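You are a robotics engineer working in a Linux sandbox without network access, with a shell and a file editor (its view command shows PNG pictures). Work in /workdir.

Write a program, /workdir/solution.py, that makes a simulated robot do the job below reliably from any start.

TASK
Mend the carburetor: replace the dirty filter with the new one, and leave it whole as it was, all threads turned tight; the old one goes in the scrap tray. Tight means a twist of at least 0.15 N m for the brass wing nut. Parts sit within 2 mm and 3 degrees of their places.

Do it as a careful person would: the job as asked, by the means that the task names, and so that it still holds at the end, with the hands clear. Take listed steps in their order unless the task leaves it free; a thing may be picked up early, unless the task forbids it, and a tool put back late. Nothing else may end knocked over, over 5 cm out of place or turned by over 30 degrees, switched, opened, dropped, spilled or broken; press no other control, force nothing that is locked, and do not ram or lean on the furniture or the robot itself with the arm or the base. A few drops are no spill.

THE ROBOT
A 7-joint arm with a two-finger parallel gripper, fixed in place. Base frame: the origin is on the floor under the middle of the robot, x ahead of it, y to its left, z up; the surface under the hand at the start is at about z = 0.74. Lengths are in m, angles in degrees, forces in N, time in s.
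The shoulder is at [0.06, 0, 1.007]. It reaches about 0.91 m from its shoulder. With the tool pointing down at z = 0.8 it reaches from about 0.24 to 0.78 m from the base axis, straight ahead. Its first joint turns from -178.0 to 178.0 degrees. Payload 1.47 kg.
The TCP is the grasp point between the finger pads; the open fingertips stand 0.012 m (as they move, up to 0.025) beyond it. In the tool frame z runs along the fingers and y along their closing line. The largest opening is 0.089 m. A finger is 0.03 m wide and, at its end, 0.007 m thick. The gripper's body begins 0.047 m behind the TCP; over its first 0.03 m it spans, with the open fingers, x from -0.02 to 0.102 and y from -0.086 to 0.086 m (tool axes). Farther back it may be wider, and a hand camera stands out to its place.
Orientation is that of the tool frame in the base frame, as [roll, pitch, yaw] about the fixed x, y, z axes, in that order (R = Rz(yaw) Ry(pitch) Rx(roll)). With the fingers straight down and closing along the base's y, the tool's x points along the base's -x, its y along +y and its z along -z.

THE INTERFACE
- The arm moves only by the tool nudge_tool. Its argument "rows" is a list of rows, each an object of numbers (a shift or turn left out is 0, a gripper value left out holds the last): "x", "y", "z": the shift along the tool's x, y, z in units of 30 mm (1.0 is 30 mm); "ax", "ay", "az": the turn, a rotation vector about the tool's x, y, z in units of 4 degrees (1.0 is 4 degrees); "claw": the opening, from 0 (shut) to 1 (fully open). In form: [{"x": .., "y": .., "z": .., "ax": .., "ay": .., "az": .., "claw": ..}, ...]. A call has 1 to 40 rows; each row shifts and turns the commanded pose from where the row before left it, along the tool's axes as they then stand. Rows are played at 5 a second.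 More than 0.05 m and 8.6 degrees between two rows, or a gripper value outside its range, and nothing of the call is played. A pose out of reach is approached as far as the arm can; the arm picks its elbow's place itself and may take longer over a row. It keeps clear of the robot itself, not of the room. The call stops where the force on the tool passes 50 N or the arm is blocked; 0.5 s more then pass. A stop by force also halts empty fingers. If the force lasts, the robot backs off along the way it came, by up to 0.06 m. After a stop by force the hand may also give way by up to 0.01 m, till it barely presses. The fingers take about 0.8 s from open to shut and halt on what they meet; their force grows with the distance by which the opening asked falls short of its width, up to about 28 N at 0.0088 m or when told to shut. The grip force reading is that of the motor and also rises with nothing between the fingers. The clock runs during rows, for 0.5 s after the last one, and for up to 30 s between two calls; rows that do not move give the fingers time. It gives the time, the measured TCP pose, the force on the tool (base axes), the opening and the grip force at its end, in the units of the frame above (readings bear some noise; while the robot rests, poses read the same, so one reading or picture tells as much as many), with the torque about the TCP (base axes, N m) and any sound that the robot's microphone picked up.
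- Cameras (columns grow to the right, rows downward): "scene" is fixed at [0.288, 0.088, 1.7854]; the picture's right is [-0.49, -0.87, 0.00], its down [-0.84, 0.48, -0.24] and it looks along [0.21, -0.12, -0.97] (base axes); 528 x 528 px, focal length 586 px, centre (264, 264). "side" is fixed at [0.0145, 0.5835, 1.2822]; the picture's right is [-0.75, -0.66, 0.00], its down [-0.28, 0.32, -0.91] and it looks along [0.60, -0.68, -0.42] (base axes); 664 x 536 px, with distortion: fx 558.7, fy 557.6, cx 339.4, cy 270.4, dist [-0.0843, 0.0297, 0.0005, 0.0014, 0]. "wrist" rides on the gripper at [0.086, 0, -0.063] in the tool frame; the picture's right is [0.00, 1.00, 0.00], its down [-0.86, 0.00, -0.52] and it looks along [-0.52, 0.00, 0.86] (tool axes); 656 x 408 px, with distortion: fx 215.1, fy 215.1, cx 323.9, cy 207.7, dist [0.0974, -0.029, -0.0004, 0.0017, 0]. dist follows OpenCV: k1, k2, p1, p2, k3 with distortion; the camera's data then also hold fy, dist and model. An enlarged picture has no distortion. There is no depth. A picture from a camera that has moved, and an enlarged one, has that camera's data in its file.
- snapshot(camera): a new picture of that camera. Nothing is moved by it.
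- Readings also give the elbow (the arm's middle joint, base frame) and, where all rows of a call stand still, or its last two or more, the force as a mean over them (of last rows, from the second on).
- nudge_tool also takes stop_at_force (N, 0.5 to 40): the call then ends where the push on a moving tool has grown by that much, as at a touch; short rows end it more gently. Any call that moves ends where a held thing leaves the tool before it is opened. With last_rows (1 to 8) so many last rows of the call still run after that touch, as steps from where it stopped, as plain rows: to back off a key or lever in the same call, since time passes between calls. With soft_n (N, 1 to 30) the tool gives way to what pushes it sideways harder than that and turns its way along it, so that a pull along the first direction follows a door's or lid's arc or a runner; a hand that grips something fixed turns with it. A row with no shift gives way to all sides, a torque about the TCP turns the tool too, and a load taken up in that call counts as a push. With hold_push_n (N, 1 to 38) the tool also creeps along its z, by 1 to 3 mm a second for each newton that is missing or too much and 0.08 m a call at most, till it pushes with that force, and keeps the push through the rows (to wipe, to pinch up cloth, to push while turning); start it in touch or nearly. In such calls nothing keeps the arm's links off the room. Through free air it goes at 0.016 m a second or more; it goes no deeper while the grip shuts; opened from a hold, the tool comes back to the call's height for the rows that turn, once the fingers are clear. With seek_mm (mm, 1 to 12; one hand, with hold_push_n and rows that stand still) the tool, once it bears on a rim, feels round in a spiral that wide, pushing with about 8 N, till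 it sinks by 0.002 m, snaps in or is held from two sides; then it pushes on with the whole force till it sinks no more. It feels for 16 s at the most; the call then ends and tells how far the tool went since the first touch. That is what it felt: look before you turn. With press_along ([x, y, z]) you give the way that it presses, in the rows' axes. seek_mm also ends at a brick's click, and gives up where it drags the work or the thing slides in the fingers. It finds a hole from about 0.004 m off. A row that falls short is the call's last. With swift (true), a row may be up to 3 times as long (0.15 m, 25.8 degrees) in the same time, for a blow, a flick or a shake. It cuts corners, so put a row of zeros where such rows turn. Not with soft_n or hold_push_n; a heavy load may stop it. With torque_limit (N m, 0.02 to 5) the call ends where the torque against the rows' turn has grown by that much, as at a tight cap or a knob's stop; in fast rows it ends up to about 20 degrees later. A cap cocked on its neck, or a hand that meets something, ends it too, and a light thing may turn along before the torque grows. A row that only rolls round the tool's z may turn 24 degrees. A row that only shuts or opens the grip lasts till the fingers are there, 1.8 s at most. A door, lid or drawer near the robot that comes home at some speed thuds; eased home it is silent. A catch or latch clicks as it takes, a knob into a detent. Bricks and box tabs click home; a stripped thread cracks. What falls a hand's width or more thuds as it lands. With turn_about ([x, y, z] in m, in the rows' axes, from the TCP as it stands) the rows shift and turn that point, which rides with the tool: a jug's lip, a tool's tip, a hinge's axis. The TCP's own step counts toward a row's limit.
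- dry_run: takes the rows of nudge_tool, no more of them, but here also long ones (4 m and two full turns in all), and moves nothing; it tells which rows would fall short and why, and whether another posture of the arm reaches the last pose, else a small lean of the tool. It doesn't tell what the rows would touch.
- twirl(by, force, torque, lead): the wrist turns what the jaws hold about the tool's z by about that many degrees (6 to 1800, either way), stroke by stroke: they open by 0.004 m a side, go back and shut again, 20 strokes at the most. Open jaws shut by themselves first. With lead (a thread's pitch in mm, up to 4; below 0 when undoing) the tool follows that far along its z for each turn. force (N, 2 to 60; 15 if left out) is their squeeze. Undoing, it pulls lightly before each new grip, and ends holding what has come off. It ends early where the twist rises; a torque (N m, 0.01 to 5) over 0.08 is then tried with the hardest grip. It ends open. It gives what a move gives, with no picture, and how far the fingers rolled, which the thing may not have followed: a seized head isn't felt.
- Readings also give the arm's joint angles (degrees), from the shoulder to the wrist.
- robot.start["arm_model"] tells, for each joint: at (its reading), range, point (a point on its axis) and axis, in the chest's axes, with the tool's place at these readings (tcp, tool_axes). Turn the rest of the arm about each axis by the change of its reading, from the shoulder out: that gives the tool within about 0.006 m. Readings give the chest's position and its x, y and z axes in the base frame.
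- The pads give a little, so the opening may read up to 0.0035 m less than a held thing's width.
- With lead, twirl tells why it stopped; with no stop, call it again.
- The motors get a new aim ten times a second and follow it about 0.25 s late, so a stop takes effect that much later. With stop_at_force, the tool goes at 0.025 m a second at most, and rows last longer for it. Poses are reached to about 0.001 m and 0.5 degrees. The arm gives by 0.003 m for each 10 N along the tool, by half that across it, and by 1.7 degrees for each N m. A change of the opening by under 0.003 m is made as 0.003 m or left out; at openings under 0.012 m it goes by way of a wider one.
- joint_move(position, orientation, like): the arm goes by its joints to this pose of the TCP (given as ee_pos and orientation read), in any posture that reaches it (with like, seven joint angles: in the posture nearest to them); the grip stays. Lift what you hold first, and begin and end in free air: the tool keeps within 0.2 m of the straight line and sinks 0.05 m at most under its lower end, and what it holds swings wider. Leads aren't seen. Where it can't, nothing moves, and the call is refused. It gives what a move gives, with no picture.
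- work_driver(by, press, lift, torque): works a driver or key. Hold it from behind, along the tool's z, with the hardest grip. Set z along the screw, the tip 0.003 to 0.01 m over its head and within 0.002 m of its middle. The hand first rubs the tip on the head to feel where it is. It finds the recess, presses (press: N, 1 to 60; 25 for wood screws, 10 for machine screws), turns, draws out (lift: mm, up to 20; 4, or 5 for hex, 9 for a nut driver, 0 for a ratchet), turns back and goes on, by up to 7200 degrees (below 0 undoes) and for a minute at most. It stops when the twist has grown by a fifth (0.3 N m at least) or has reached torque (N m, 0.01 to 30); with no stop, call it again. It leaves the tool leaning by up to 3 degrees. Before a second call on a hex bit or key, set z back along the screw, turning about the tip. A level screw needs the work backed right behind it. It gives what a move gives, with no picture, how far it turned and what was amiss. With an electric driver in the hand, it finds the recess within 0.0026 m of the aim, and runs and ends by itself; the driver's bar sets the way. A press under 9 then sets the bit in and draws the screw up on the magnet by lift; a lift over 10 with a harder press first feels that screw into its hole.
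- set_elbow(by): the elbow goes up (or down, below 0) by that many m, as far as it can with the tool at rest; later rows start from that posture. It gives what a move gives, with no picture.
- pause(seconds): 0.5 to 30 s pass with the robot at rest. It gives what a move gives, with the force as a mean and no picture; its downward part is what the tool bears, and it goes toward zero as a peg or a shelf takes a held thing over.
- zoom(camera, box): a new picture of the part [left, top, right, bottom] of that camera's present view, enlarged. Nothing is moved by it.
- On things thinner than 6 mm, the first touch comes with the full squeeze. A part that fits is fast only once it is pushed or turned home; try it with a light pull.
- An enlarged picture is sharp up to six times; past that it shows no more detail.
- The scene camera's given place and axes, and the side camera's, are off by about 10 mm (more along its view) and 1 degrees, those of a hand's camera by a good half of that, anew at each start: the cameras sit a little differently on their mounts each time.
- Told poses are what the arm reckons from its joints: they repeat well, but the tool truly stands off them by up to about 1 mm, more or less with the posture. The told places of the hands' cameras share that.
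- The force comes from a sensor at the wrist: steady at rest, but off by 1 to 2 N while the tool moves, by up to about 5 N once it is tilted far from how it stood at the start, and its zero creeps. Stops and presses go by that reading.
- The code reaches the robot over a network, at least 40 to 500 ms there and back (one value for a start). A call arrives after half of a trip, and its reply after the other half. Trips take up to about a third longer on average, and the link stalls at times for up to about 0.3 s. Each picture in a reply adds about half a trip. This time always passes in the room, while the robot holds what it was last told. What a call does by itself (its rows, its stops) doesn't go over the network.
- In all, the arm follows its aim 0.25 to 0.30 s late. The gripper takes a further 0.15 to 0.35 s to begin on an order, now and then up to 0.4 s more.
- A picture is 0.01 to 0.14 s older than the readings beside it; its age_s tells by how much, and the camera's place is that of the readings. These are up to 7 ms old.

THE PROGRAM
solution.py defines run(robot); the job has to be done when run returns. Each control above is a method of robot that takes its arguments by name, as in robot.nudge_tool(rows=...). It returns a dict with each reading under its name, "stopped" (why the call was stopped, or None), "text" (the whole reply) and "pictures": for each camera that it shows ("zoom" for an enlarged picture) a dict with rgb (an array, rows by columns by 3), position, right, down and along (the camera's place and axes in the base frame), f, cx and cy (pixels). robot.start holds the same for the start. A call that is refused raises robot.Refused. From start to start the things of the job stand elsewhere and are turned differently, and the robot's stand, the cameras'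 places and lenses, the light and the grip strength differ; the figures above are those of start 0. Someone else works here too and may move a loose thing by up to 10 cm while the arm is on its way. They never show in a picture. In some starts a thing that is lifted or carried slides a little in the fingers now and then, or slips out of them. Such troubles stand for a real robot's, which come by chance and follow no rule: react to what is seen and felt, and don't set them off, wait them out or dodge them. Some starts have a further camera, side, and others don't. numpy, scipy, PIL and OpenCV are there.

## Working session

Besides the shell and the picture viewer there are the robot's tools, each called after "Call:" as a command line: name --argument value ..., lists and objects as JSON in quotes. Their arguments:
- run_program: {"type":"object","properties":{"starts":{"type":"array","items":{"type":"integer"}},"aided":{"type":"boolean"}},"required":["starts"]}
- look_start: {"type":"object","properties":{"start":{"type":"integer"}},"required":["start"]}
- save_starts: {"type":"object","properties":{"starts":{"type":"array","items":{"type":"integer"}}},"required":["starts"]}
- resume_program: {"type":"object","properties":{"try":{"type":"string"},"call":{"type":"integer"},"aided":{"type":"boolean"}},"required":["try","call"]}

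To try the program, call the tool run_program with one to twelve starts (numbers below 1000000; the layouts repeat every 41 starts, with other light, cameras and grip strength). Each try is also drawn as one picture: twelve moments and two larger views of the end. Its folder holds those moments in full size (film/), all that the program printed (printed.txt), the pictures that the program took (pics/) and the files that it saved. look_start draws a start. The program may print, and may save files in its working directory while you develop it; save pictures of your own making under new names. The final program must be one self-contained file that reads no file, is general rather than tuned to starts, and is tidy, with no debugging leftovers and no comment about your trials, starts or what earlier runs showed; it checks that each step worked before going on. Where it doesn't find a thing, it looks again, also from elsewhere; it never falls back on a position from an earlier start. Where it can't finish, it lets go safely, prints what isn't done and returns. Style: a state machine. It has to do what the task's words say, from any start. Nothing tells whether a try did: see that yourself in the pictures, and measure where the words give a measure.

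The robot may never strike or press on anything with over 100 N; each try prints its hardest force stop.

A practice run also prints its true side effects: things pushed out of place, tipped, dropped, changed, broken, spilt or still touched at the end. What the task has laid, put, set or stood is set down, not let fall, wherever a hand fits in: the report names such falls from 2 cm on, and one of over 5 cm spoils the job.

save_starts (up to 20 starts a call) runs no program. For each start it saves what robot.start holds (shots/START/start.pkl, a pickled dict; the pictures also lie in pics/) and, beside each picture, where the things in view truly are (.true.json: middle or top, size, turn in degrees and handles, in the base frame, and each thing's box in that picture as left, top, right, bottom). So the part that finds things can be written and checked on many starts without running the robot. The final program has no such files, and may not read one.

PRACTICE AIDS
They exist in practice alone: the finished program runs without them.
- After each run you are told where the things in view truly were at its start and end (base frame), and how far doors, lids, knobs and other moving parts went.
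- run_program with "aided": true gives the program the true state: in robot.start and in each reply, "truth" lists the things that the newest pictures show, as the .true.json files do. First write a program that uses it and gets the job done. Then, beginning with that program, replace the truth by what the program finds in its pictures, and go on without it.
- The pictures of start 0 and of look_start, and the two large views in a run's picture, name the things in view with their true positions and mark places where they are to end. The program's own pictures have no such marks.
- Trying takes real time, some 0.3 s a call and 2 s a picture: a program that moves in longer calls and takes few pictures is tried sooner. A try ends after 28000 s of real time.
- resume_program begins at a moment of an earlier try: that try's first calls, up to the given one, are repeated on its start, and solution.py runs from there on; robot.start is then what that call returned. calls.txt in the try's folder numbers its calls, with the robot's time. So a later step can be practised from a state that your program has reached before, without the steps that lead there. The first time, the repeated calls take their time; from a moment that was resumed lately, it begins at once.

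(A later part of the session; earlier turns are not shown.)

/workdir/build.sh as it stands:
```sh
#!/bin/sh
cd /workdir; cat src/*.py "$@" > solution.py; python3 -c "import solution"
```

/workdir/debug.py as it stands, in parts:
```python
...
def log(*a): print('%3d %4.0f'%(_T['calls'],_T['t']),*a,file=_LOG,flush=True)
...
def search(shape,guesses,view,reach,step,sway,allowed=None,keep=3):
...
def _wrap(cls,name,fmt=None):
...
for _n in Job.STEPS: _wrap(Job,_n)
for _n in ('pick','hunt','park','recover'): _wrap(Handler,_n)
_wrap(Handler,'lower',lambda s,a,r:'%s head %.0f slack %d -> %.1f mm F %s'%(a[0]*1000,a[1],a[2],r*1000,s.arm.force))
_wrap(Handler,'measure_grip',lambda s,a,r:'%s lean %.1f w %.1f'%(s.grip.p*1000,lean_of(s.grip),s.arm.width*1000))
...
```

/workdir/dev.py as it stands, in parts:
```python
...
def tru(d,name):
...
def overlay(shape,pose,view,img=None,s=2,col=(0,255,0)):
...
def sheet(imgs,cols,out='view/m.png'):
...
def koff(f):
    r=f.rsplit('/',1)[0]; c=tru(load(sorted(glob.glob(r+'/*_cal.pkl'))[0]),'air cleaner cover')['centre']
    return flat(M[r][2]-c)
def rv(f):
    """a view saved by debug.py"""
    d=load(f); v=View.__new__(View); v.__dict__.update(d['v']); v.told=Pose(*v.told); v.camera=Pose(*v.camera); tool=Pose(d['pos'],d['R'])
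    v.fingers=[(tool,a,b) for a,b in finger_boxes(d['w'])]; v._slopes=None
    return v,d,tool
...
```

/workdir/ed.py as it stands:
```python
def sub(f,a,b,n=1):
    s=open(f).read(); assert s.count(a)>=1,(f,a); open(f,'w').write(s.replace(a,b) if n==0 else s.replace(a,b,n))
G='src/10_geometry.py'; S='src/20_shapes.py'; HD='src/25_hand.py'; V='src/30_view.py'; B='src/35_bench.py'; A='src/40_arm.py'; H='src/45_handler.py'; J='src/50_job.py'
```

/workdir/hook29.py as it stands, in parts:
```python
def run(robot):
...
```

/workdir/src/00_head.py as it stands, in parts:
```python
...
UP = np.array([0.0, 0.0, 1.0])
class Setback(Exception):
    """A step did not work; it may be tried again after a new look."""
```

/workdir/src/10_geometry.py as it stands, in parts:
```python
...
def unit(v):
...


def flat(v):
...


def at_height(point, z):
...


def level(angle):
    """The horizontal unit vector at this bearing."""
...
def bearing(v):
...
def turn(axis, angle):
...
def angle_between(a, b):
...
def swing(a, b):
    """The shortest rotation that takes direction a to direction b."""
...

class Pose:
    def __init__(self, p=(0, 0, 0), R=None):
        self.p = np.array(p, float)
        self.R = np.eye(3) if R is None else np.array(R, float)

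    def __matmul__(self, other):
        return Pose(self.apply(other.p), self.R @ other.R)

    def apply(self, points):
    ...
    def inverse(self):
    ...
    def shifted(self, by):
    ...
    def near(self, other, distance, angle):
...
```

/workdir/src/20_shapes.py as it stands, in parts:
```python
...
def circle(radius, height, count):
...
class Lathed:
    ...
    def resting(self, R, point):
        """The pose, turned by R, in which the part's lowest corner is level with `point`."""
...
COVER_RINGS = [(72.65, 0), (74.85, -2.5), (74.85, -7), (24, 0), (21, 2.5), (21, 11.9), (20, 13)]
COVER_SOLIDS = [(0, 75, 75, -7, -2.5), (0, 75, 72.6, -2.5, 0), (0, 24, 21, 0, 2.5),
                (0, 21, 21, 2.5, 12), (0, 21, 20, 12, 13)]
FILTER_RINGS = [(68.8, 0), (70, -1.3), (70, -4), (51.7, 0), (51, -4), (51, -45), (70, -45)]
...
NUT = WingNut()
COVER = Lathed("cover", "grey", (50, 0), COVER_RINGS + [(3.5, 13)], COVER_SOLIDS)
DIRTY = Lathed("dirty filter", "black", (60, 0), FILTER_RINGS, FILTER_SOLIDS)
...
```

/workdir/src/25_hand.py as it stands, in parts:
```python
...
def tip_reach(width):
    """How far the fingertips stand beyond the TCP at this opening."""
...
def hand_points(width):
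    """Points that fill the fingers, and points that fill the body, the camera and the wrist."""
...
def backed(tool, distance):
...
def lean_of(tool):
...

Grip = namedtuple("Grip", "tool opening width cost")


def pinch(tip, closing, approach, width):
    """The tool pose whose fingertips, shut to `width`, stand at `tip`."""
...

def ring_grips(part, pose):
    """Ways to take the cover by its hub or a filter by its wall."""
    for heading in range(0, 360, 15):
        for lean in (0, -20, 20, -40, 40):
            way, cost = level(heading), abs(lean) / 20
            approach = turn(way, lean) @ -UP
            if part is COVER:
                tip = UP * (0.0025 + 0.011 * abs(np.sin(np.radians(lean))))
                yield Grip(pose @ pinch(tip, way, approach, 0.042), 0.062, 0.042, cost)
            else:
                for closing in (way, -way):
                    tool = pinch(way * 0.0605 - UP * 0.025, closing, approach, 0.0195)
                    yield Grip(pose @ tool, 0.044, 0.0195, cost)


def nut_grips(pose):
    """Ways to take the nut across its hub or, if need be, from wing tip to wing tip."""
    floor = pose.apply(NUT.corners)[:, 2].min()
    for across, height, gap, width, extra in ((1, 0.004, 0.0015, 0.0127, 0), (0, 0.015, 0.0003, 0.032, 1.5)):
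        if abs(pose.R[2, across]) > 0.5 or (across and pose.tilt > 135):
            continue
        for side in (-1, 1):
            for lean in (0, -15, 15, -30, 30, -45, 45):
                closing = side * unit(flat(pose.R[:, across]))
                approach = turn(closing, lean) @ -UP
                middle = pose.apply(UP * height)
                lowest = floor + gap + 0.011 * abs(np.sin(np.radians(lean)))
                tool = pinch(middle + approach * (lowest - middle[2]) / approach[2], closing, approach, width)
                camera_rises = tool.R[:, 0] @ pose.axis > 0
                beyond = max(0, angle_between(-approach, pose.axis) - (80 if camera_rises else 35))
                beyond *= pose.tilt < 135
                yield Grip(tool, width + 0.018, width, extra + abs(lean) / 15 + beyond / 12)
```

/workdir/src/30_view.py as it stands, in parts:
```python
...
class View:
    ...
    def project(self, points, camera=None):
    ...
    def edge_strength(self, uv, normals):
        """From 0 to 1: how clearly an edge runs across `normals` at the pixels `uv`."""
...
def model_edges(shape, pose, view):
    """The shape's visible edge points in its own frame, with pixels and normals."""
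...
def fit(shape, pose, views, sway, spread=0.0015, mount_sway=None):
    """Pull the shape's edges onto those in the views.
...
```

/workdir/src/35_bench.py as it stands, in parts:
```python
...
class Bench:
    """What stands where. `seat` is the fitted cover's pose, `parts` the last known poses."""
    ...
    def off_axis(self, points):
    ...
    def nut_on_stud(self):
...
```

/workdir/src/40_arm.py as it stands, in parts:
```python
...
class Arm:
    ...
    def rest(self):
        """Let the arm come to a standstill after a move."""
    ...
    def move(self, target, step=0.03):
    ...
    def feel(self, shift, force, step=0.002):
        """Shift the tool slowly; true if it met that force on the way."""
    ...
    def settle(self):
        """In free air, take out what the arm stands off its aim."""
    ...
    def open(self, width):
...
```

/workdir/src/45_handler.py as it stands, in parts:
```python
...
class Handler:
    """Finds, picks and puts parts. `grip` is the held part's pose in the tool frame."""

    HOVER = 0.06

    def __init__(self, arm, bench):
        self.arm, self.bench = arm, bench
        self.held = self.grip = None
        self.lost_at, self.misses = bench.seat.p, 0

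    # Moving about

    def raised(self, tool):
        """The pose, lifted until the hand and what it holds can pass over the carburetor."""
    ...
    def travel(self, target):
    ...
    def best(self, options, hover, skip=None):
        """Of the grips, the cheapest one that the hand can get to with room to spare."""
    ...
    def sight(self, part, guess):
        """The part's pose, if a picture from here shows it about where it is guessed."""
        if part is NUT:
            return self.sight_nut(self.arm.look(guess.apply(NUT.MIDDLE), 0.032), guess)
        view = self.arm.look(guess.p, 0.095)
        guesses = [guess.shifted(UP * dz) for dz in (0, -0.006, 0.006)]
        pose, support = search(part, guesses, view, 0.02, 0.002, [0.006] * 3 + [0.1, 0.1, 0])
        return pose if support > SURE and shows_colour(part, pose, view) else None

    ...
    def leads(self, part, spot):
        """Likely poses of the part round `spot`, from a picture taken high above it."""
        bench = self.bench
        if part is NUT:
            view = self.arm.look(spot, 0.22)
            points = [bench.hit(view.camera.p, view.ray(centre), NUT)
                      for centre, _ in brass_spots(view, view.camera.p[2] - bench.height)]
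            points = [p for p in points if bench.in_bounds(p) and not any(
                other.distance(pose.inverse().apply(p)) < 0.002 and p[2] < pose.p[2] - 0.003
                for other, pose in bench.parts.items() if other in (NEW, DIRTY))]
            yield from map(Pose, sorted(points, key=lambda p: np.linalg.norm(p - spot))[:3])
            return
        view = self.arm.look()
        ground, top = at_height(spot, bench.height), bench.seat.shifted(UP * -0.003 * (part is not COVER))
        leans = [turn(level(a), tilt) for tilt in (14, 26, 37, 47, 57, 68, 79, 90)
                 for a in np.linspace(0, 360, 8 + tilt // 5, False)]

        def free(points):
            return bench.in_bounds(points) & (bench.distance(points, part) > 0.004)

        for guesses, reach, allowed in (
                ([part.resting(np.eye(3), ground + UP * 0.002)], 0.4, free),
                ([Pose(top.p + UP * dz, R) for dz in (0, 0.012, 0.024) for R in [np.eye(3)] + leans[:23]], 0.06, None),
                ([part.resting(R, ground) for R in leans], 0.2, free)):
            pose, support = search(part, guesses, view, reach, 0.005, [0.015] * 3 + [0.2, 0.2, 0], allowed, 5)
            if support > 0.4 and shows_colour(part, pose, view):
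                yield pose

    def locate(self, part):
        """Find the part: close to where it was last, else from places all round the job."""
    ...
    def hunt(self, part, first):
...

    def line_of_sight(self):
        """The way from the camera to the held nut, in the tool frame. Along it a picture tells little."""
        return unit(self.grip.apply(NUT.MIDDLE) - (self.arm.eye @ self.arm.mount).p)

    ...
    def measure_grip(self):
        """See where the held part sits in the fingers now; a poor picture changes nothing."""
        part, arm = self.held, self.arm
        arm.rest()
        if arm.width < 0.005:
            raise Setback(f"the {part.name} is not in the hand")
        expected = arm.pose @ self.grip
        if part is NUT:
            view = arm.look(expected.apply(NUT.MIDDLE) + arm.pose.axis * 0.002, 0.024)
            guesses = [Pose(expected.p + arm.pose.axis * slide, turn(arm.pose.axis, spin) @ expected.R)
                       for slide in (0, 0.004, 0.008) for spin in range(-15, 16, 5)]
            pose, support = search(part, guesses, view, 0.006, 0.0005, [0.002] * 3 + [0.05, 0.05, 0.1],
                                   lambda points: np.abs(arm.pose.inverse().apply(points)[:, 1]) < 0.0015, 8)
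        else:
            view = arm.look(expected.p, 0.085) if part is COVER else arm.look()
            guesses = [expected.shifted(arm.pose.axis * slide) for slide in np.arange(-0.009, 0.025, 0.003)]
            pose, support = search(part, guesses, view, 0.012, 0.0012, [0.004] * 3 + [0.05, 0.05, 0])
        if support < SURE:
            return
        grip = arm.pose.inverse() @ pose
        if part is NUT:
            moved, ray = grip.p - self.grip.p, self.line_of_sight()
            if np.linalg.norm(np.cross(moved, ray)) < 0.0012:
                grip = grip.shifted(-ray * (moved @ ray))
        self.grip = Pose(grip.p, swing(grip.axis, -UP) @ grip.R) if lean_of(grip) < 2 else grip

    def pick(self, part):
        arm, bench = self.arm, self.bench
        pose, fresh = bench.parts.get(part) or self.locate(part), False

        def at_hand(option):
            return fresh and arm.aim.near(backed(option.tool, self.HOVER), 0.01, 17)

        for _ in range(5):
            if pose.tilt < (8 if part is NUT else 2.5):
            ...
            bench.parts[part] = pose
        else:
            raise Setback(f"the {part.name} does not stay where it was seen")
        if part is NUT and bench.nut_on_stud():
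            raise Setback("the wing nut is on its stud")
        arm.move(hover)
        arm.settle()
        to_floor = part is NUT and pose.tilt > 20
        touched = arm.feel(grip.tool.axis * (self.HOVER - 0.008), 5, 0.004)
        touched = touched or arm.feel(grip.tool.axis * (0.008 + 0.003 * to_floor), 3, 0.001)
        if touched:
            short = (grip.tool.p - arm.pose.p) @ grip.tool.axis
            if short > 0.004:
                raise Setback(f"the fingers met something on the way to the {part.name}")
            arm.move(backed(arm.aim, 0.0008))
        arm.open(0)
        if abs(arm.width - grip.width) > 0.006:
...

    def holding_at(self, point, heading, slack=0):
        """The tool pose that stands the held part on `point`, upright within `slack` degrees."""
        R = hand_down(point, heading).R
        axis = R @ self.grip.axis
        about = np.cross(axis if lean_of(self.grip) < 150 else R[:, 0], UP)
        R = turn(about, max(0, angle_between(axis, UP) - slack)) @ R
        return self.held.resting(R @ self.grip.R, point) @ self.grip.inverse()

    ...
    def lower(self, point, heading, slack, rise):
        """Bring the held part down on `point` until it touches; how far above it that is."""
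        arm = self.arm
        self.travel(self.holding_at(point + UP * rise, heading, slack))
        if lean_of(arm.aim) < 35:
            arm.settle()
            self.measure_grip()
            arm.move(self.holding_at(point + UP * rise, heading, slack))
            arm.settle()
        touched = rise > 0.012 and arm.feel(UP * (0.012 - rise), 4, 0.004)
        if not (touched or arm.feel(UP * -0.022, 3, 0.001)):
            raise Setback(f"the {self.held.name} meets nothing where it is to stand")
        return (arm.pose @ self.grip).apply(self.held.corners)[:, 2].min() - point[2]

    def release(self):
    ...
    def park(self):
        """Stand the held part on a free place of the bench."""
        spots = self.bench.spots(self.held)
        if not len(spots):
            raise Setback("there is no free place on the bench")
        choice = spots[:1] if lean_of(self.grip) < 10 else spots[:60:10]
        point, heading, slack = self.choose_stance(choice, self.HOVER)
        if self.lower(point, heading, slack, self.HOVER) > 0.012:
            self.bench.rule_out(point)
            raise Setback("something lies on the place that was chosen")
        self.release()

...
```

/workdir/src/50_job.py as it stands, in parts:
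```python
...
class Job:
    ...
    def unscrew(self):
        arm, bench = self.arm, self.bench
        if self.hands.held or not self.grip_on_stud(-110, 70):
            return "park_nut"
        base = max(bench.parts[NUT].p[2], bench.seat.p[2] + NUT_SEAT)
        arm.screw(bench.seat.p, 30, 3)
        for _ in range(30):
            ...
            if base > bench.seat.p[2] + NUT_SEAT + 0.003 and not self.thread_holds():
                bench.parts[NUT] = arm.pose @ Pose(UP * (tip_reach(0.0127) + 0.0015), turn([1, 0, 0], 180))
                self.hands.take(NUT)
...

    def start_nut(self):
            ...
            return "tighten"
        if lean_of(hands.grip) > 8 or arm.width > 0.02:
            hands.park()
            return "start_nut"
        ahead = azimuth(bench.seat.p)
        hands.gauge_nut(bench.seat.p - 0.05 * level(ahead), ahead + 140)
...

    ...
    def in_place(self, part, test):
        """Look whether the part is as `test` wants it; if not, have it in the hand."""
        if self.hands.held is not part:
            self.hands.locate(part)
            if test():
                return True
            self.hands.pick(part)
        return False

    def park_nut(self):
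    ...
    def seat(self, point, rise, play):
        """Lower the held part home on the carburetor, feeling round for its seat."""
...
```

```bash
cd /workdir; for s in 52 59 55 57 54; do echo == $s; grep -A14 "FORCED DROP ('\(cover\|wing\)" runs/032_start$s/log.txt | grep -v "recover\|jump\|SETBACK dropped" | cut -c1-150 | head -12; done; ls runs/032_start52/film | tail -3
python3 - <<'E'
from dev import *
ims=[]
for s in (52,59,55,57):
    fs=sorted(glob.glob(f'runs/032_start{s}/film/*'))
    im=cv2.imread(fs[-1])[...,::-1]; print(fs[-1],im.shape); ims.append(cv2.resize(im,(640,int(640*im.shape[0]/im.shape[1]))))
sheet(ims,2)
E
```

```text
== 52
347  537 FORCED DROP ('cover', 1) 6 mm
354  546 FIT_COVER
354  546  hunt cover 
357  549   search cover 1 0.4 sup 0.36 [534.6 196.9 738.4] tilt 3.5 yaw 0 | err [-3.3  4.8 -8.6] ttilt 180 (0.2s)
357  549   search cover 72 0.06 sup 0.57 [690.5  19.8 863.2] tilt 3.9 yaw 0 | err [ 152.4 -172.1  116.2] ttilt 180 (1.2s)
357  549   search cover 144 0.2 sup 0.39 [828.8  88.2 816.4] tilt 70.1 yaw 33 | err [ 293.4 -104.9   67.4] ttilt 180 (4.9s)
360  558   search cover 1 0.4 sup 0.39 [533.4 200.2 754.1] tilt 12.1 yaw -0 | err [-4.   8.4  7.1] ttilt 180 (0.3s)
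360  558   search cover 72 0.06 sup 0.60 [689.9  24.8 867.6] tilt 14.6 yaw 0 | err [ 151.8 -166.5  120.5] ttilt 180 (1.3s)
363  563   search cover 3 0.02 sup 0.28 [691.6  20.4 861.4] tilt 7.8 yaw 0 | err [ 153.6 -171.2  114.4] ttilt 180 (0.1s)
363  563   search cover 144 0.2 sup 0.79 [575.7 102.6 815.8] tilt 92.3 yaw 0 | err [ 37.7 -92.4  65.7] ttilt 180 (3.4s)
366  570   search cover 1 0.4 sup 0.56 [535.4 201.3 747.1] tilt 1.9 yaw -0 | err [-2.7  9.2  0.1] ttilt 180 (0.3s)
366  570   search cover 72 0.06 sup 0.40 [688.5  20.5 876.7] tilt 5.6 yaw -0 | err [ 150.5 -171.2  129.7] ttilt 180 (1.2s)
== 59
216  372 FORCED DROP ('cover', 0) 81 mm
223  383 PARK_COVER
223  383  hunt cover 
226  385   search cover 1 0.4 sup 0.40 [442.   95.8 761. ] tilt 27.0 yaw -3 | err [12.2  7.3 13.7] ttilt 180 (0.2s)
230  391   search cover 3 0.02 sup 0.22 [435.7  89.6 760.8] tilt 24.7 yaw -2 | err [ 5.8  1.  13.6] ttilt 180 (0.1s)
230  391   search cover 72 0.06 sup 0.38 [596.9 120.2 868.7] tilt 6.3 yaw -0 | err [166.2  31.  121.7] ttilt 180 (1.3s)
230  391   search cover 144 0.2 sup 0.31 [416.   25.  814.9] tilt 88.5 yaw 13 | err [-14.3 -66.9  65. ] ttilt 180 (6.7s)
234  404   search cover 1 0.4 sup 0.42 [431.9  86.8 757. ] tilt 6.1 yaw 0 | err [ 0.8 -1.8 10. ] ttilt 180 (0.2s)
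239  412   search cover 3 0.02 sup 0.25 [432.9  89.4 759.5] tilt 4.4 yaw 0 | err [ 1.8  0.6 12.5] ttilt 180 (0.1s)
239  412   search cover 72 0.06 sup 0.31 [565.3  99.3 892.5] tilt 13.0 yaw 1 | err [134.6   9.7 145.5] ttilt 180 (1.4s)
239  412   search cover 144 0.2 sup 0.32 [175.   60.5 816.7] tilt 78.2 yaw -12 | err [-257.   -31.3   67.3] ttilt 180 (5.7s)
243  424   search cover 1 0.4 sup 0.25 [530.7  26.2 756. ] tilt 8.5 yaw -0 | err [100.  -62.5   9. ] ttilt 180 (0.3s)
== 55
162  296 FORCED DROP ('wing nut', 0) 79 mm
163  298    heard thud
169  306 PARK_NUT
169  306  hunt wing nut 
176  318  sight_nut [600.9  97.2 746.7] tilt 91.7 yaw 103 | err [-0.9  0.1  0.5] ttilt 90
176  318  pick wing nut
176  318 !! SETBACK there is no room for the hand
180  325 PARK_NUT
181  325  sight_nut [600.7  97.3 746.5] tilt 90.0 yaw 102 | err [-1.   0.1  0.5] ttilt 90
181  325  pick wing nut
181  325 !! SETBACK there is no room for the hand
== 57
177  331 FORCED DROP ('wing nut', 0) 157 mm
178  332    heard thud
184  341 PARK_NUT
184  341  hunt wing nut 
191  354  sight_nut [601.8 134.8 747.8] tilt 91.9 yaw 119 | err [-0.7 -0.2  1.5] ttilt 90
191  354  pick wing nut
191  354 !! SETBACK there is no room for the hand
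195  361 PARK_NUT
200  368  sight_nut [602.6 134.9 747.4] tilt 88.0 yaw 119 | err [0.  0.1 1.7] ttilt 90
200  368  pick wing nut
200  368 !! SETBACK there is no room for the hand
== 54
438  686 FORCED DROP ('wing nut', 1) 19 mm
445  696 START_NUT
445  696  hunt wing nut 
451  705  sight_nut [567.4  98.2 881.5] tilt 1.2 yaw 141 | err [-0.5  0.3 -2. ] ttilt 0
451  705  pick wing nut
451  705 !! SETBACK there is no room for the hand
455  712 START_NUT
456  712  sight_nut [568.6  98.8 882.7] tilt 0.7 yaw 142 | err [ 0.6  0.9 -0.8] ttilt 0
456  712  pick wing nut
460  718  sight_nut [568.3  97.7 882.1] tilt 1.4 yaw 142 | err [ 0.4 -0.1 -1.4] ttilt 0
460  718 !! SETBACK there is no room for the hand
09_959s.png
10_1122s.png
11_1326s.png
runs/032_start52/film/11_1326s.png (400, 640, 3)
runs/032_start59/film/11_1166s.png (400, 640, 3)
runs/032_start55/film/11_394s.png (400, 640, 3)
runs/032_start57/film/11_451s.png (400, 640, 3)
```

View /workdir/view/m.png

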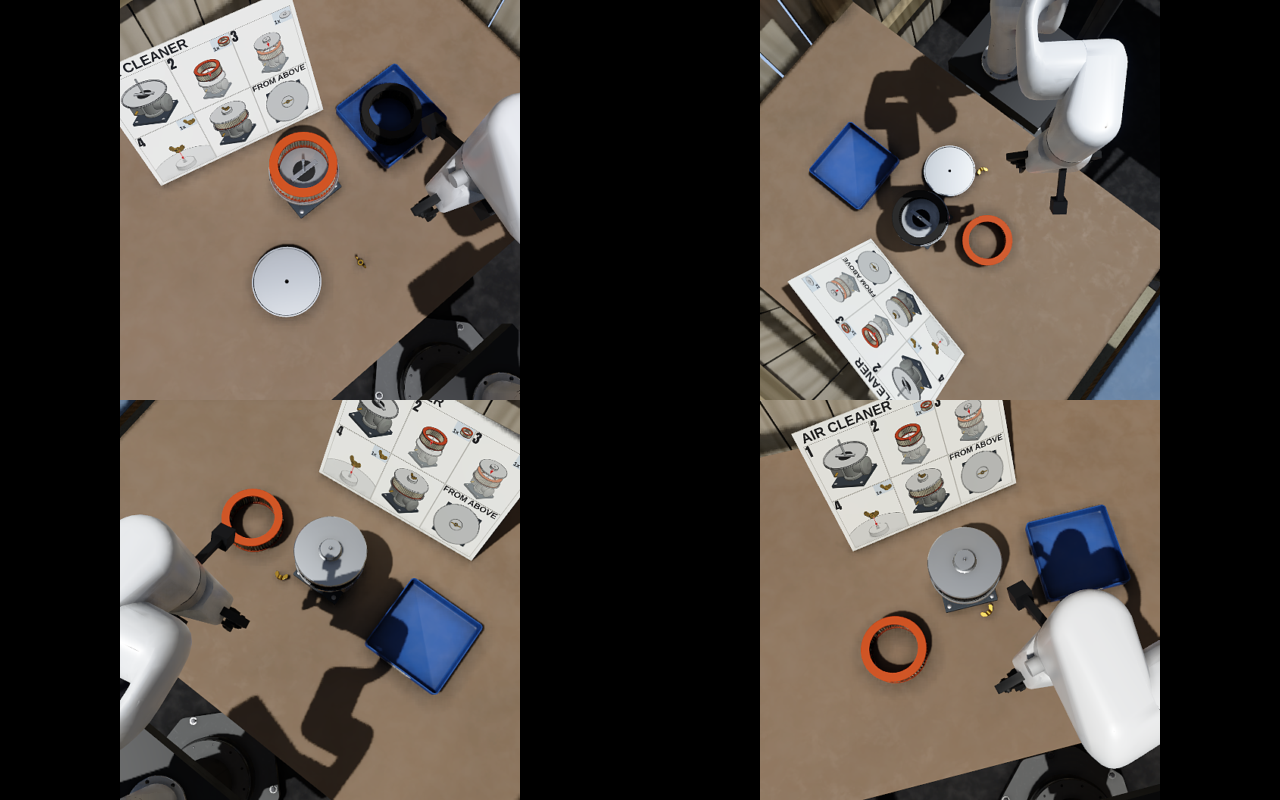

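```bash
cd /workdir; grep -n "search cover 3 0.02" runs/032_start59/log.txt | cut -c1-140 | sed -n 3,9p; python3 - <<'E'
from dev import *
ims=[]
for c in (230,239):
    v,d,tool=rv(f'runs/032_start59/v{c}.pkl'); o=tru(d,'air cleaner cover'); print(o)
    ims.append(v.rgb)
    P=Pose(np.array(o['centre'])+UP*0.003,turn([1,0,0],180))
    P,s=fit(COVER,P,[v],[0.003]*3+[0.05,0.05,0]); print(P.p,P.tilt,s)
    ims.append(overlay(COVER,P,v,s=1))
    for z in (-0.007,-0.0025):
        rs=np.arange(0.001,0.08,0.00025); prof=[]
        for r in rs:
            pts=P.apply(circle(r,z,72)); uv=v.project(pts); run=unit(v.project(P.apply(circle(r,z,72)+1e-4*unit(np.cross(UP,circle(r,z,72)))))-uv)
            prof.append(v.edge_strength(uv[None],(run[:,::-1]*[1,-1])[None]).mean())
        prof=np.array(prof); print(z,[(round(rs[i]*1000,2),round(float(prof[i]),2)) for i in range(1,len(rs)-1) if prof[i]>prof[i-1] and prof[i]>=prof[i+1] and prof[i]>0.2])
sheet(ims,2)
E
```

```text
40:230  391   search cover 3 0.02 sup 0.22 [435.7  89.6 760.8] tilt 24.7 yaw -2 | err [ 5.8  1.  13.6] ttilt 180 (0.1s)
45:239  412   search cover 3 0.02 sup 0.25 [432.9  89.4 759.5] tilt 4.4 yaw 0 | err [ 1.8  0.6 12.5] ttilt 180 (0.1s)
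50:246  430   search cover 3 0.02 sup 0.21 [610.5 104.1 886.8] tilt 22.2 yaw -4 | err [178.9  14.1 139.6] ttilt 180 (0.1s)
52:249  441   search cover 3 0.02 sup 0.11 [825.9 -16.6 847.7] tilt 87.1 yaw -13 | err [ 394.2 -108.5   97.8] ttilt 180 (0.1s)
54:256  455   search cover 3 0.02 sup 0.25 [430.5  90.4 752.7] tilt 10.7 yaw 0 | err [-0.8  1.9  5.7] ttilt 180 (0.1s)
56:260  463   search cover 3 0.02 sup 0.37 [593.5 121.1 855. ] tilt 2.6 yaw -1 | err [162.6  32.1 108. ] ttilt 180 (0.2s)
72:280  515   search cover 3 0.02 sup 0.31 [431.5  93.1 750.2] tilt 1.7 yaw 0 | err [0.6 4.2 3.2] ttilt 180 (0.1s)
{'name': 'air cleaner cover', 'centre': [0.431, 0.089, 0.75], 'size': [0.15, 0.15, 0.02], 'yaw': -101.0, 'tilt': 180, 'foot_top_z': [0.74, 0.76]}
[0.43 0.09 0.75] 177.9333366726726 0.5992003030303028
-0.007 [(np.float64(68.75), 0.44), (np.float64(72.5), 0.58), (np.float64(73.0), 0.58), (np.float64(75.25), 0.7), (np.float64(76.75), 0.51)]
-0.0025 [(np.float64(1.5), 0.34), (np.float64(3.5), 0.36), (np.float64(5.5), 0.39), (np.float64(71.5), 0.57), (np.float64(72.25), 0.57), (np.float64(73.25), 0.57), (np.float64(74.5), 0.68), (np.float64(76.75), 0.81)]
{'name': 'air cleaner cover', 'centre': [0.431, 0.089, 0.75], 'size': [0.15, 0.15, 0.02], 'yaw': -101.0, 'tilt': 180, 'foot_top_z': [0.74, 0.76]}
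[0.43 0.09 0.75] 177.3646276535094 0.6486882425527245
-0.007 [(np.float64(2.5), 0.25), (np.float64(6.25), 0.26), (np.float64(69.0), 0.49), (np.float64(70.25), 0.52), (np.float64(72.0), 0.79), (np.float64(72.5), 0.79), (np.float64(74.75), 0.78)]
-0.0025 [(np.float64(3.25), 0.37), (np.float64(5.5), 0.36), (np.float64(71.25), 0.66), (np.float64(72.5), 0.73), (np.float64(73.25), 0.68), (np.float64(74.0), 0.66), (np.float64(75.5), 0.78), (np.float64(77.0), 0.62), (np.float64(78.0), 0.6)]
```

View /workdir/view/m.png

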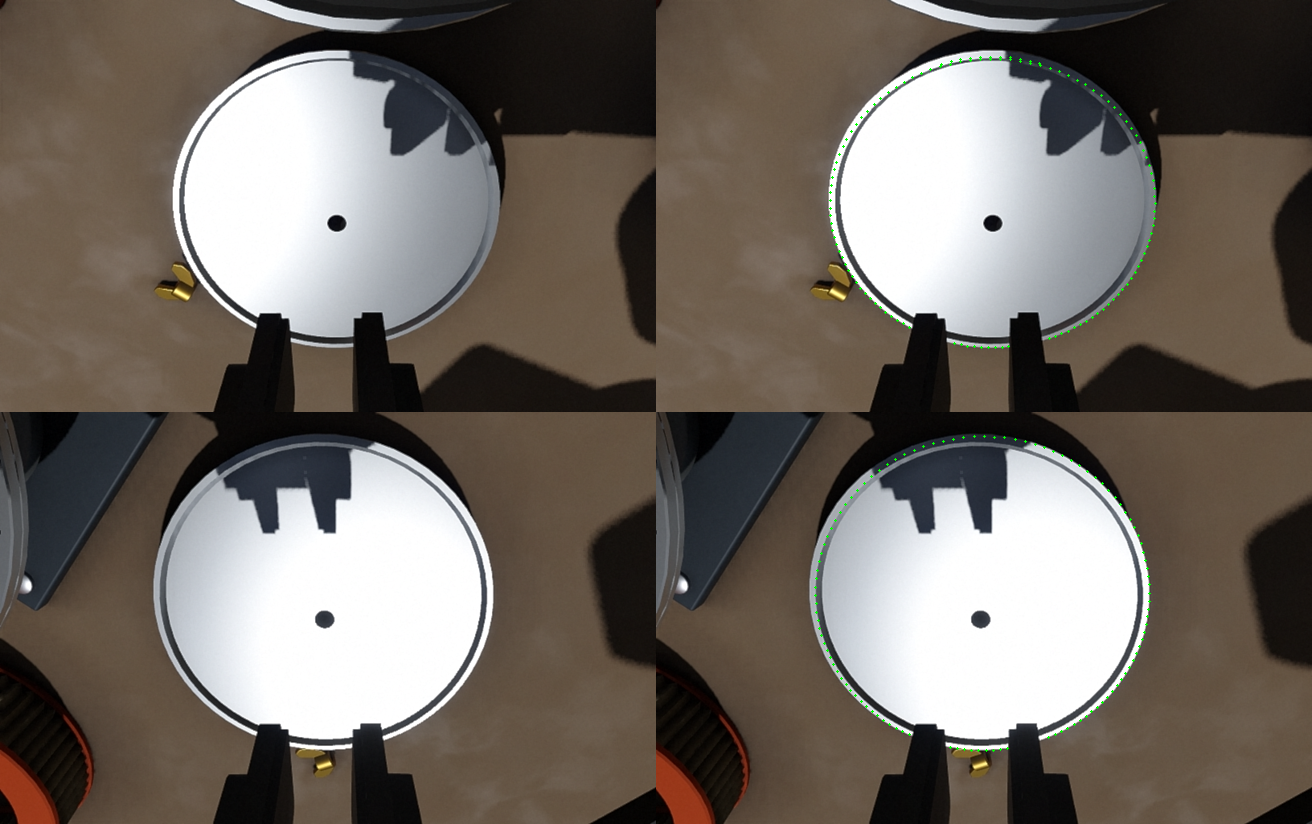

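```bash
cd /workdir; cp -r src src_backup_a; python3 - <<'E'
from ed import *
sub(S,'''COVER_SOLIDS = [(0, 75, 75, -7, -2.5), (0, 75, 72.6, -2.5, 0), (0, 24, 21, 0, 2.5),
                (0, 21, 21, 2.5, 12), (0, 21, 20, 12, 13)]''','''COVER_SOLIDS = [(72.3, 75, 75, -7, -2.5), (0, 75, 75, -3, -2.5), (0, 75, 72.6, -2.5, 0),
                (0, 24, 21, 0, 2.5), (0, 21, 21, 2.5, 12), (0, 21, 20, 12, 13)]''')
sub(S,'COVER_RINGS + [(3.5, 13)], COVER_SOLIDS','COVER_RINGS + [(3.5, 13), (72.3, -7), (72.3, -3), (3.5, -3)], COVER_SOLIDS')
E
cat > t14.py <<'E'
from dev import *
import re
FL=turn([1,0,0],180)
rows=[]
for lg in sorted(glob.glob('runs/03[12]_start*/log.txt')+glob.glob('runs/024_start2*/log.txt')):
    r=lg.rsplit('/',1)[0]; k=0
    for l in open(lg):
        m=re.match(r'\s*(\d+)\s+\d+\s+search cover 3 0.02',l)
        if not m: continue
        v,d,tool=rv(f'{r}/v{int(m[1]):03d}.pkl'); o=tru(d,'air cleaner cover')
        if not o or o['tilt'] not in (0,180): continue
        c=np.array(o['centre']); 
        if np.abs(v.project(c)-v.size/2).max()>120: continue
        k+=1
        if o['tilt']==0 and k%2: continue
        res=[]
        for R in (np.eye(3),FL):
            rim=c+UP*(-0.0065 if o['tilt']==0 else 0.0065)
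            g=Pose(rim+R@UP*0.0035,R)
            P,s=search(COVER,[g.shifted(UP*dz) for dz in (0,-.006,.006)],v,0.02,0.002,[0.006]*3+[0.1,0.1,0])
            n=len(model_edges(COVER,P,v)[0])
            res+=[s,s*n,np.linalg.norm(P.apply(UP*0.003)-c)*1000]
        rows.append([o['tilt']]+res)
a=np.array(rows)
u=a[a[:,0]==0]; print(len(u),'upright: sup',np.percentile(u[:,1],[0,5,50,100]),'flipped hyp',np.percentile(u[:,4],[0,50,95,100]),'diff',np.percentile(u[:,1]-u[:,4],[0,5,50,100]),'count ratio',np.percentile(u[:,2]/u[:,5],[0,5,50]),'err',np.percentile(u[:,3],[50,95,100]))
print(a[a[:,0]==180])
E
python3 t14.py
```

```text
78 upright: sup [0.54 0.56 0.62 0.71] flipped hyp [0.31 0.36 0.38 0.4 ] diff [0.19 0.2  0.26 0.36] count ratio [1.77 1.81 1.99] err [0.99 2.15 2.97]
[[180.     0.32 146.14  15.93   0.6  233.02   0.92]
 [180.     0.31 147.34   7.72   0.64 242.93   0.95]
 [180.     0.31 139.29  15.83   0.59 228.33   1.14]
 [180.     0.34 152.76  12.     0.53 205.75   3.76]
 [180.     0.3  144.21   7.88   0.65 249.88   1.08]
 [180.     0.32 145.42  18.21   0.61 232.98   0.84]
 [180.     0.31 139.19  18.12   0.64 246.87   1.1 ]
 [180.     0.33 157.16   5.09   0.64 247.21   1.12]
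 [180.     0.33 149.98  15.7    0.61 235.37   1.18]
 [180.     0.35 162.87  15.75   0.64 245.87   1.13]
 [180.     0.32 144.6   18.45   0.65 249.24   1.03]
 [180.     0.29 129.26  17.87   0.61 235.11   0.97]
 [180.     0.34 154.89  15.84   0.64 245.01   0.93]
 [180.     0.3  145.76   7.39   0.65 248.04   0.91]
 [180.     0.33 149.92  18.91   0.48 185.41   7.59]
 [180.     0.29 127.31  18.76   0.63 221.98   1.91]
 [180.     0.31 137.71  16.12   0.64 232.59   1.88]
 [180.     0.28 124.6   13.62   0.57 201.41   2.01]
 [180.     0.31 141.7   16.25   0.64 244.51   1.78]
 [180.     0.12  56.89  19.7    0.19  67.24  18.29]
 [180.     0.14  61.68  21.95   0.18  66.39  26.65]
 [180.     0.13  57.11   8.17   0.2   67.75  14.41]
 [180.     0.3  137.86  15.91   0.58 226.9    1.91]
 [180.     0.32 145.58  18.6    0.65 252.58   1.83]
 [180.     0.31 139.38  18.03   0.62 240.     1.63]
 [180.     0.28 133.73  13.7    0.58 225.55   1.98]
 [180.     0.33 150.19  15.97   0.65 251.45   1.88]
 [180.     0.3  136.57  15.92   0.58 226.2    2.05]
 [180.     0.33 147.39  15.97   0.65 252.34   2.  ]
 [180.     0.32 154.85   6.59   0.66 252.93   2.08]
 [180.     0.33 150.11  16.21   0.65 253.67   1.8 ]]
```

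```bash
cd /workdir; python3 - <<'E'
from ed import *
sub(HD,'''Grip = namedtuple("Grip", "tool opening width cost")
''','''# A makeshift grip shifts the part and only serves to put it down in a better place;
# `rough` then says about where the part comes to sit in the tool frame.
Grip = namedtuple("Grip", "tool opening width cost rough", defaults=[None])
''')
s=open(HD).read()
i=s.index('def ring_grips')
s=s[:i]+'''def ring_grips(part, pose):
    """Ways to take the cover by its hub or a filter by its wall."""
    for heading in range(0, 360, 15):
        for lean in (0, -20, 20, -40, 40):
            way, cost = level(heading), abs(lean) / 20
            approach = turn(way, lean) @ -UP
            if part is COVER:
                tip = UP * (0.0025 + 0.011 * abs(np.sin(np.radians(lean))))
                yield Grip(pose @ pinch(tip, way, approach, 0.042), 0.062, 0.042, cost)
            else:
                for closing in (way, -way):
                    tool = pinch(way * 0.0605 - UP * 0.025, closing, approach, 0.0195)
                    yield Grip(pose @ tool, 0.044, 0.0195, cost)


def rim_grips(part, pose):
    """Ways to take a part that is overturned or on edge by its rim, as one takes a plate."""
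    radius, middle, thickness, depth = (0.075, -0.0035, 0.007, 0.014) if part is COVER else (0.07, -0.0225, 0.045, 0.02)
    floor = pose.apply(part.corners)[:, 2].min()
    for way in map(level, range(0, 360, 15)):
        rim = way * radius + UP * middle
        for side in (-1, 1):
            flush = pinch(rim - way * depth, side * UP, -way, thickness).inverse()
            for skew in (0, -20, 20, -35, 35, -45, 45) if part is COVER else (0, -15, 15):
                R, slant = turn(np.cross(UP, way), skew), np.radians(abs(skew))
                opening = thickness * np.cos(slant) + depth * np.tan(slant) + 0.008 + thickness / 4
                tip = rim - way * depth / 2 / np.cos(slant) - R @ way * depth / 2 * (1 - np.tan(slant) ** 2)
                tool = pose @ pinch(tip, side * R @ UP, -R @ way, opening)
                lift = max(0, floor + 0.001 - tool.apply(hand_points(round(opening, 3))[0])[:, 2].min())
                if lift < 0.005:
                    yield Grip(tool.shifted(UP * lift), opening, None, 3 + abs(skew) / 40 + 300 * lift, flush)


def nut_grips(pose):
    """Ways to take the nut across its hub or from wing tip to wing tip and, failing those, just anyhow."""
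    floor = pose.apply(NUT.corners)[:, 2].min()

    def above_floor(point, closing, lean, gap, width):
        approach = turn(closing, lean) @ -UP
        lowest = floor + gap + 0.011 * abs(np.sin(np.radians(lean)))
        return pinch(point + approach * (lowest - point[2]) / approach[2], closing, approach, width)

    for across, height, gap, width, extra in ((1, 0.004, 0.0015, 0.0127, 0), (0, 0.015, 0.0003, 0.032, 1.5)):
        if abs(pose.R[2, across]) > 0.5 or (across and pose.tilt > 135):
            continue
        for side in (-1, 1):
            for lean in (0, -15, 15, -30, 30, -45, 45):
                tool = above_floor(pose.apply(UP * height), side * unit(flat(pose.R[:, across])), lean, gap, width)
                camera_rises = tool.R[:, 0] @ pose.axis > 0
                beyond = max(0, angle_between(-approach_of(tool), pose.axis) - (80 if camera_rises else 35))
                beyond *= pose.tilt < 135
                yield Grip(tool, width + 0.018, width, extra + abs(lean) / 15 + beyond / 12)
    middle = pose.apply(NUT.MIDDLE)
    for closing in map(level, range(0, 360, 15)):
        span = np.ptp(pose.apply(NUT.corners) @ closing)
        for lean in (0, -15, 15, -25, 25, -45, -60):
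            tool = above_floor(middle, closing, lean, 0.0005, span)
            rough = tool.inverse() @ Pose(at_height(middle, floor))
            yield Grip(tool, span + 0.012, None, 7 + abs(lean) / 30 + 40 * span, rough)
'''.replace('approach_of(tool)','tool.axis')
open(HD,'w').write(s)

sub(H,'''    """Finds, picks and puts parts. `grip` is the held part's pose in the tool frame."""
''','''    """Finds, picks and puts parts.

    `grip` is the held part's pose in the tool frame; in a `makeshift` grip it is only a guess.
    """
''')
sub(H,'''        self.held = self.grip = None
        self.lost_at, self.misses = bench.seat.p, 0
''','''        self.held, self.grip, self.makeshift = None, None, False
        self.lost_at, self.misses = bench.seat.p, 0
        self.failed_grips = []
''')
sub(H,'''        guesses = [guess.shifted(UP * dz) for dz in (0, -0.006, 0.006)]
        pose, support = search(part, guesses, view, 0.02, 0.002, [0.006] * 3 + [0.1, 0.1, 0])
''','''        sides = [guess, guess @ Pose(UP * -0.007, OVER)] if part is COVER else [guess]
        pose, support = max((search(part, [side.shifted(UP * dz) for dz in (0, -0.006, 0.006)], view,
                                    0.02, 0.002, [0.006] * 3 + [0.1, 0.1, 0]) for side in sides),
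                            key=lambda found: found[1])
''')
sub(G,'''class Pose:''','''OVER = turn([1, 0, 0], 180)


class Pose:''')
sub(J,'turn([1, 0, 0], 180))','OVER)')
sub(H,'''        for guesses, reach, allowed in (
                ([part.resting(np.eye(3), ground + UP * 0.002)], 0.4, free),
                ([Pose(top.p + UP * dz, R) for dz in (0, 0.012, 0.024) for R in [np.eye(3)] + leans[:23]], 0.06, None),
                ([part.resting(R, ground) for R in leans], 0.2, free)):
''','''        sides = [np.eye(3), OVER] if part is COVER else [np.eye(3)]
        for guesses, reach, allowed in (
                ([part.resting(side, ground + UP * 0.002) for side in sides], 0.4, free),
                ([Pose(top.p + UP * dz, R) for dz in (0, 0.012, 0.024) for R in sides + leans[:23]], 0.06, None),
                ([part.resting(R @ side, ground) for R in leans for side in sides], 0.2, free)):
''')
sub(H,'''        arm.rest()
        if arm.width < 0.005:
            raise Setback(f"the {part.name} is not in the hand")
        expected''','''        if self.empty():
            raise Setback(f"the {part.name} is not in the hand")
        if self.makeshift:
            return
        expected''')
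sub(H,'''    def line_of_sight(self):''','''    def empty(self):
        self.arm.rest()
        return self.arm.width < (0.0015 if self.makeshift else 0.005)

    def holds_well(self):
        """Whether the held part can be fitted from this grip."""
        return not self.makeshift and (self.held is not NUT or (lean_of(self.grip) < 8 and self.arm.width < 0.02))

    def line_of_sight(self):''')
sub(H,'''        arm.rest()
        if self.held and arm.width < 0.005:''','''        if self.empty() and self.held:''')
s=open(H).read()
i=s.index('    def pick(self, part):'); j=s.index('    def holding_at')
s=s[:i]+'''    def hover_over(self, part):
        """Choose a grip and bring the open hand in front of it, looking again until the two agree."""
        arm, bench = self.arm, self.bench
        pose, fresh = bench.parts.get(part) or self.locate(part), False

        def at_hand(option):
            return fresh and arm.aim.near(backed(option.tool, self.HOVER), 0.01, 17)

        def rated(option):
            failures = sum(option.tool.near(tool, 0.012, 20) for tool in self.failed_grips)
            return option._replace(cost=option.cost - 0.7 * at_hand(option) + 2 * failures)

        for _ in range(5):
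            if pose.tilt < (8 if part is NUT else 2.5):
                pose = Pose(pose.p, swing(pose.axis, UP) @ pose.R)
            grips = nut_grips(pose) if part is NUT else ring_grips(part, pose)
            if part is not NUT and pose.tilt > 20:
                grips = [*grips, *rim_grips(part, pose)]
            grip = self.best(map(rated, grips), lambda tool: backed(tool, self.HOVER), part)
            if at_hand(grip):
                return grip
            arm.open(grip.opening)
            self.travel(backed(grip.tool, self.HOVER))
            pose, fresh = self.sight(part, pose), True
            if pose is None:
                self.failed_grips.append(grip.tool)
                pose, fresh = self.hunt(part, grip.tool.p), False
            bench.parts[part] = pose
        raise Setback(f"the {part.name} does not stay where it was seen")

    def pick(self, part):
        arm, bench = self.arm, self.bench
        grip = self.hover_over(part)
        if part is NUT and bench.nut_on_stud():
            raise Setback("the wing nut is on its stud")
        self.failed_grips.append(grip.tool)
        if abs(arm.width - grip.opening) > 0.003:
            arm.open(grip.opening)
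        arm.move(backed(grip.tool, self.HOVER))
        arm.settle()
        to_floor = part is NUT and bench.parts[NUT].tilt > 20
        touched = arm.feel(grip.tool.axis * (self.HOVER - 0.008), 5, 0.004)
        touched = touched or arm.feel(grip.tool.axis * (0.008 + 0.003 * to_floor), 3, 0.001)
        if touched:
            if (grip.tool.p - arm.pose.p) @ grip.tool.axis > 0.004:
                raise Setback(f"the fingers met something on the way to the {part.name}")
            arm.move(backed(arm.aim, 0.0008))
        arm.open(0)
        if not grip.rough and abs(arm.width - grip.width) > 0.006:
            raise Setback(f"the fingers missed the {part.name}")
        self.take(part, grip.rough)
        self.failed_grips.clear()

    def take(self, part, rough=None):
        """Count the part as held and lift it clear."""
        arm, bench = self.arm, self.bench
        pose = bench.parts.pop(part)
        self.held, self.grip, self.makeshift = part, rough or arm.pose.inverse() @ pose, bool(rough)
        self.measure_grip()
        start, shifts = arm.aim, [UP * 0.03]
        covered = 0.085 + np.abs(part.corners[:, 0]).max() - bench.off_axis(pose.p)
        if rough or part is NUT:
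            shifts = [-start.axis * (0.03 if lean_of(start) < 5 else self.HOVER)]
        elif covered > 0 and pose.p[2] < bench.seat.p[2] - 0.06:
            shifts = [UP * 0.005, unit(flat(pose.p - bench.seat.p)) * covered] + shifts
        for shift in shifts:
            if arm.feel(shift, 18, 0.004):
                arm.feel(start.p - arm.aim.p, 8)
                self.release()
                raise Setback(f"the {part.name} is stuck")

'''+s[j:]
open(H,'w').write(s)
sub(H,'''        touched = rise > 0.012 and arm.feel(UP * (0.012 - rise), 4, 0.004)
        if not (touched or arm.feel(UP * -0.022, 3, 0.001)):''','''        touched = rise > 0.012 and arm.feel(UP * (0.012 - rise), 4, 0.004)
        if not (touched or arm.feel(UP * (-0.05 if self.makeshift else -0.022), 3, 0.001)):''')
sub(H,'''        if self.lower(point, heading, slack, self.HOVER) > 0.012:
            self.bench.rule_out''','''        if self.lower(point, heading, slack, self.HOVER) > 0.012 and not self.makeshift:
            self.bench.rule_out''')

sub(J,'''        if lean_of(hands.grip) > 8 or arm.width > 0.02:
            hands.park()
            return "start_nut"
''','')
sub(J,'''        """Look whether the part is as `test` wants it; if not, have it in the hand."""
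        if self.hands.held is not part:
            self.hands.locate(part)
            if test():
                return True
            self.hands.pick(part)
        return False
''','''        """Look whether the part is as `test` wants it; if not, have it well in the hand."""
        hands = self.hands
        for _ in range(5):
            if hands.held is part and hands.holds_well():
                return False
            if hands.held:
                hands.park()
            hands.locate(part)
            if test():
                return True
            hands.pick(part)
        raise Setback(f"the {part.name} cannot be stood upright")
''')
E
cat > t15.py <<'E'
from dev import *
P=COVER.resting(OVER,np.array([.43,.09,.74])); print(P.p)
for g in rim_grips(COVER,P):
    if abs(bearing(g.tool.axis))<1:
        print('lean %.0f open %.1f cost %.1f'%(lean_of(g.tool),g.opening*1000,g.cost), g.rough.p*1000)
        for sgn in (-1,1):
            tip=g.tool.apply([0,sgn*g.opening/2,tip_reach(g.opening)]); print('   tip r,z',(np.linalg.norm(flat(tip-P.p))*1000).round(1),((tip[2]-.74)*1000).round(1))
        L=g.tool.inverse().apply(P.apply(np.array([level(180)*r+UP*z for r,z in ((72.65,0),(75,-2.5),(75,-7))])/1000)); print('   rim y',L[:,1]*1000,'depth',(tip_reach(g.opening)-L[:,2])*1000)
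E
python3 t15.py
```

```text
[0.43 0.09 0.75]
lean 55 open 25.3 cost 4.9 [-0.   -3.5  85.62]
   tip r,z 70.8 7.4
   tip r,z 56.3 28.2
   rim y [-9.16 -8.46 -4.78] depth [ 4.72  8.07 10.66]
lean 45 open 28.7 cost 4.2 [-0.   -3.5  85.62]
   tip r,z 75.2 6.8
   tip r,z 55.0 27.0
   rim y [-8.09 -7.99 -4.81] depth [2.58 6.01 9.19]
lean 55 open 25.3 cost 4.9 [ 0.    3.5  85.62]
   tip r,z 56.3 28.2
   tip r,z 70.8 7.4
   rim y [9.16 8.46 4.78] depth [ 4.72  8.07 10.66]
lean 45 open 28.7 cost 4.2 [ 0.    3.5  85.62]
   tip r,z 55.0 27.0
   tip r,z 75.2 6.8
   rim y [8.09 7.99 4.81] depth [2.58 6.01 9.19]
```

```bash
cd /workdir; python3 - <<'E'
from ed import *
sub(HD,'(0.075, -0.0035, 0.007, 0.014)','(0.075, -0.0035, 0.007, 0.016)')
sub(HD,'+ 0.008 + thickness / 4','+ 0.005 + thickness / 4')
sub(HD,'if lift < 0.005:','if lift < 0.0055:')
sub(HD,'(0, -20, 20, -35, 35, -45, 45)','(0, -20, 20, -35, 35, -42, 42)')
sub(HD,'3 + abs(skew) / 40 + 300 * lift','3 + abs(skew) / 10')
E
python3 t15.py | head -9
cat > hookres.py <<'E'

def _resume(job,state,seat,mount,tint,parts,tray,chartpkl,visits=()):
    arm=job.arm; arm.mount,arm.tint=mount,tint
    job.bench=b=Bench(Pose(seat)); job.hands=Handler(arm,b)
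E
grep -n "FORCED" runs/032_start5[24579]/log.txt; tail -1 runs/032_start59/log.txt
```

```text
[0.43 0.09 0.75]
lean 55 open 23.7 cost 6.5 [ 0.   -3.5  83.62]
   tip r,z 68.7 7.7
   tip r,z 55.1 27.1
   rim y [-9.75 -9.05 -5.37] depth [ 6.3   9.66 12.24]
lean 48 open 26.4 cost 7.2 [ 0.   -3.5  83.62]
   tip r,z 71.9 6.8
   tip r,z 54.3 26.4
   rim y [-9.07 -8.79 -5.44] depth [ 4.67  8.09 11.1 ]
runs/032_start52/log.txt:71:347  537 FORCED DROP ('cover', 1) 6 mm
runs/032_start54/log.txt:60:294  486 FORCED DROP ('new filter', 1) 165 mm
runs/032_start54/log.txt:100:438  686 FORCED DROP ('wing nut', 1) 19 mm
runs/032_start55/log.txt:22:162  296 FORCED DROP ('wing nut', 0) 79 mm
runs/032_start57/log.txt:22:177  331 FORCED DROP ('wing nut', 0) 157 mm
runs/032_start59/log.txt:34:216  372 FORCED DROP ('cover', 0) 81 mm
570 1166 seat [591.6 121.1 883.1] mount [4.1 2.5 2.9] twist 0.0
```

```bash
cd /workdir; rm hookres.py; python3 - <<'E'
from ed import *
sub('debug.py',"for _n in ('pick','hunt','park','recover'): _wrap(Handler,_n)","for _n in ('pick','hunt','park','recover'): _wrap(Handler,_n)\n_wrap(Handler,'hover_over',lambda s,a,r:'tool %s head %.0f lean %.0f open %.0f cost %.1f rough %s'%(r.tool.p*1000,bearing(r.tool.R[:,0]),lean_of(r.tool),r.opening*1000,r.cost,bool(r.rough)))")
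E
./build.sh debug.py hookdrop.py
```

```text
(no output)
```

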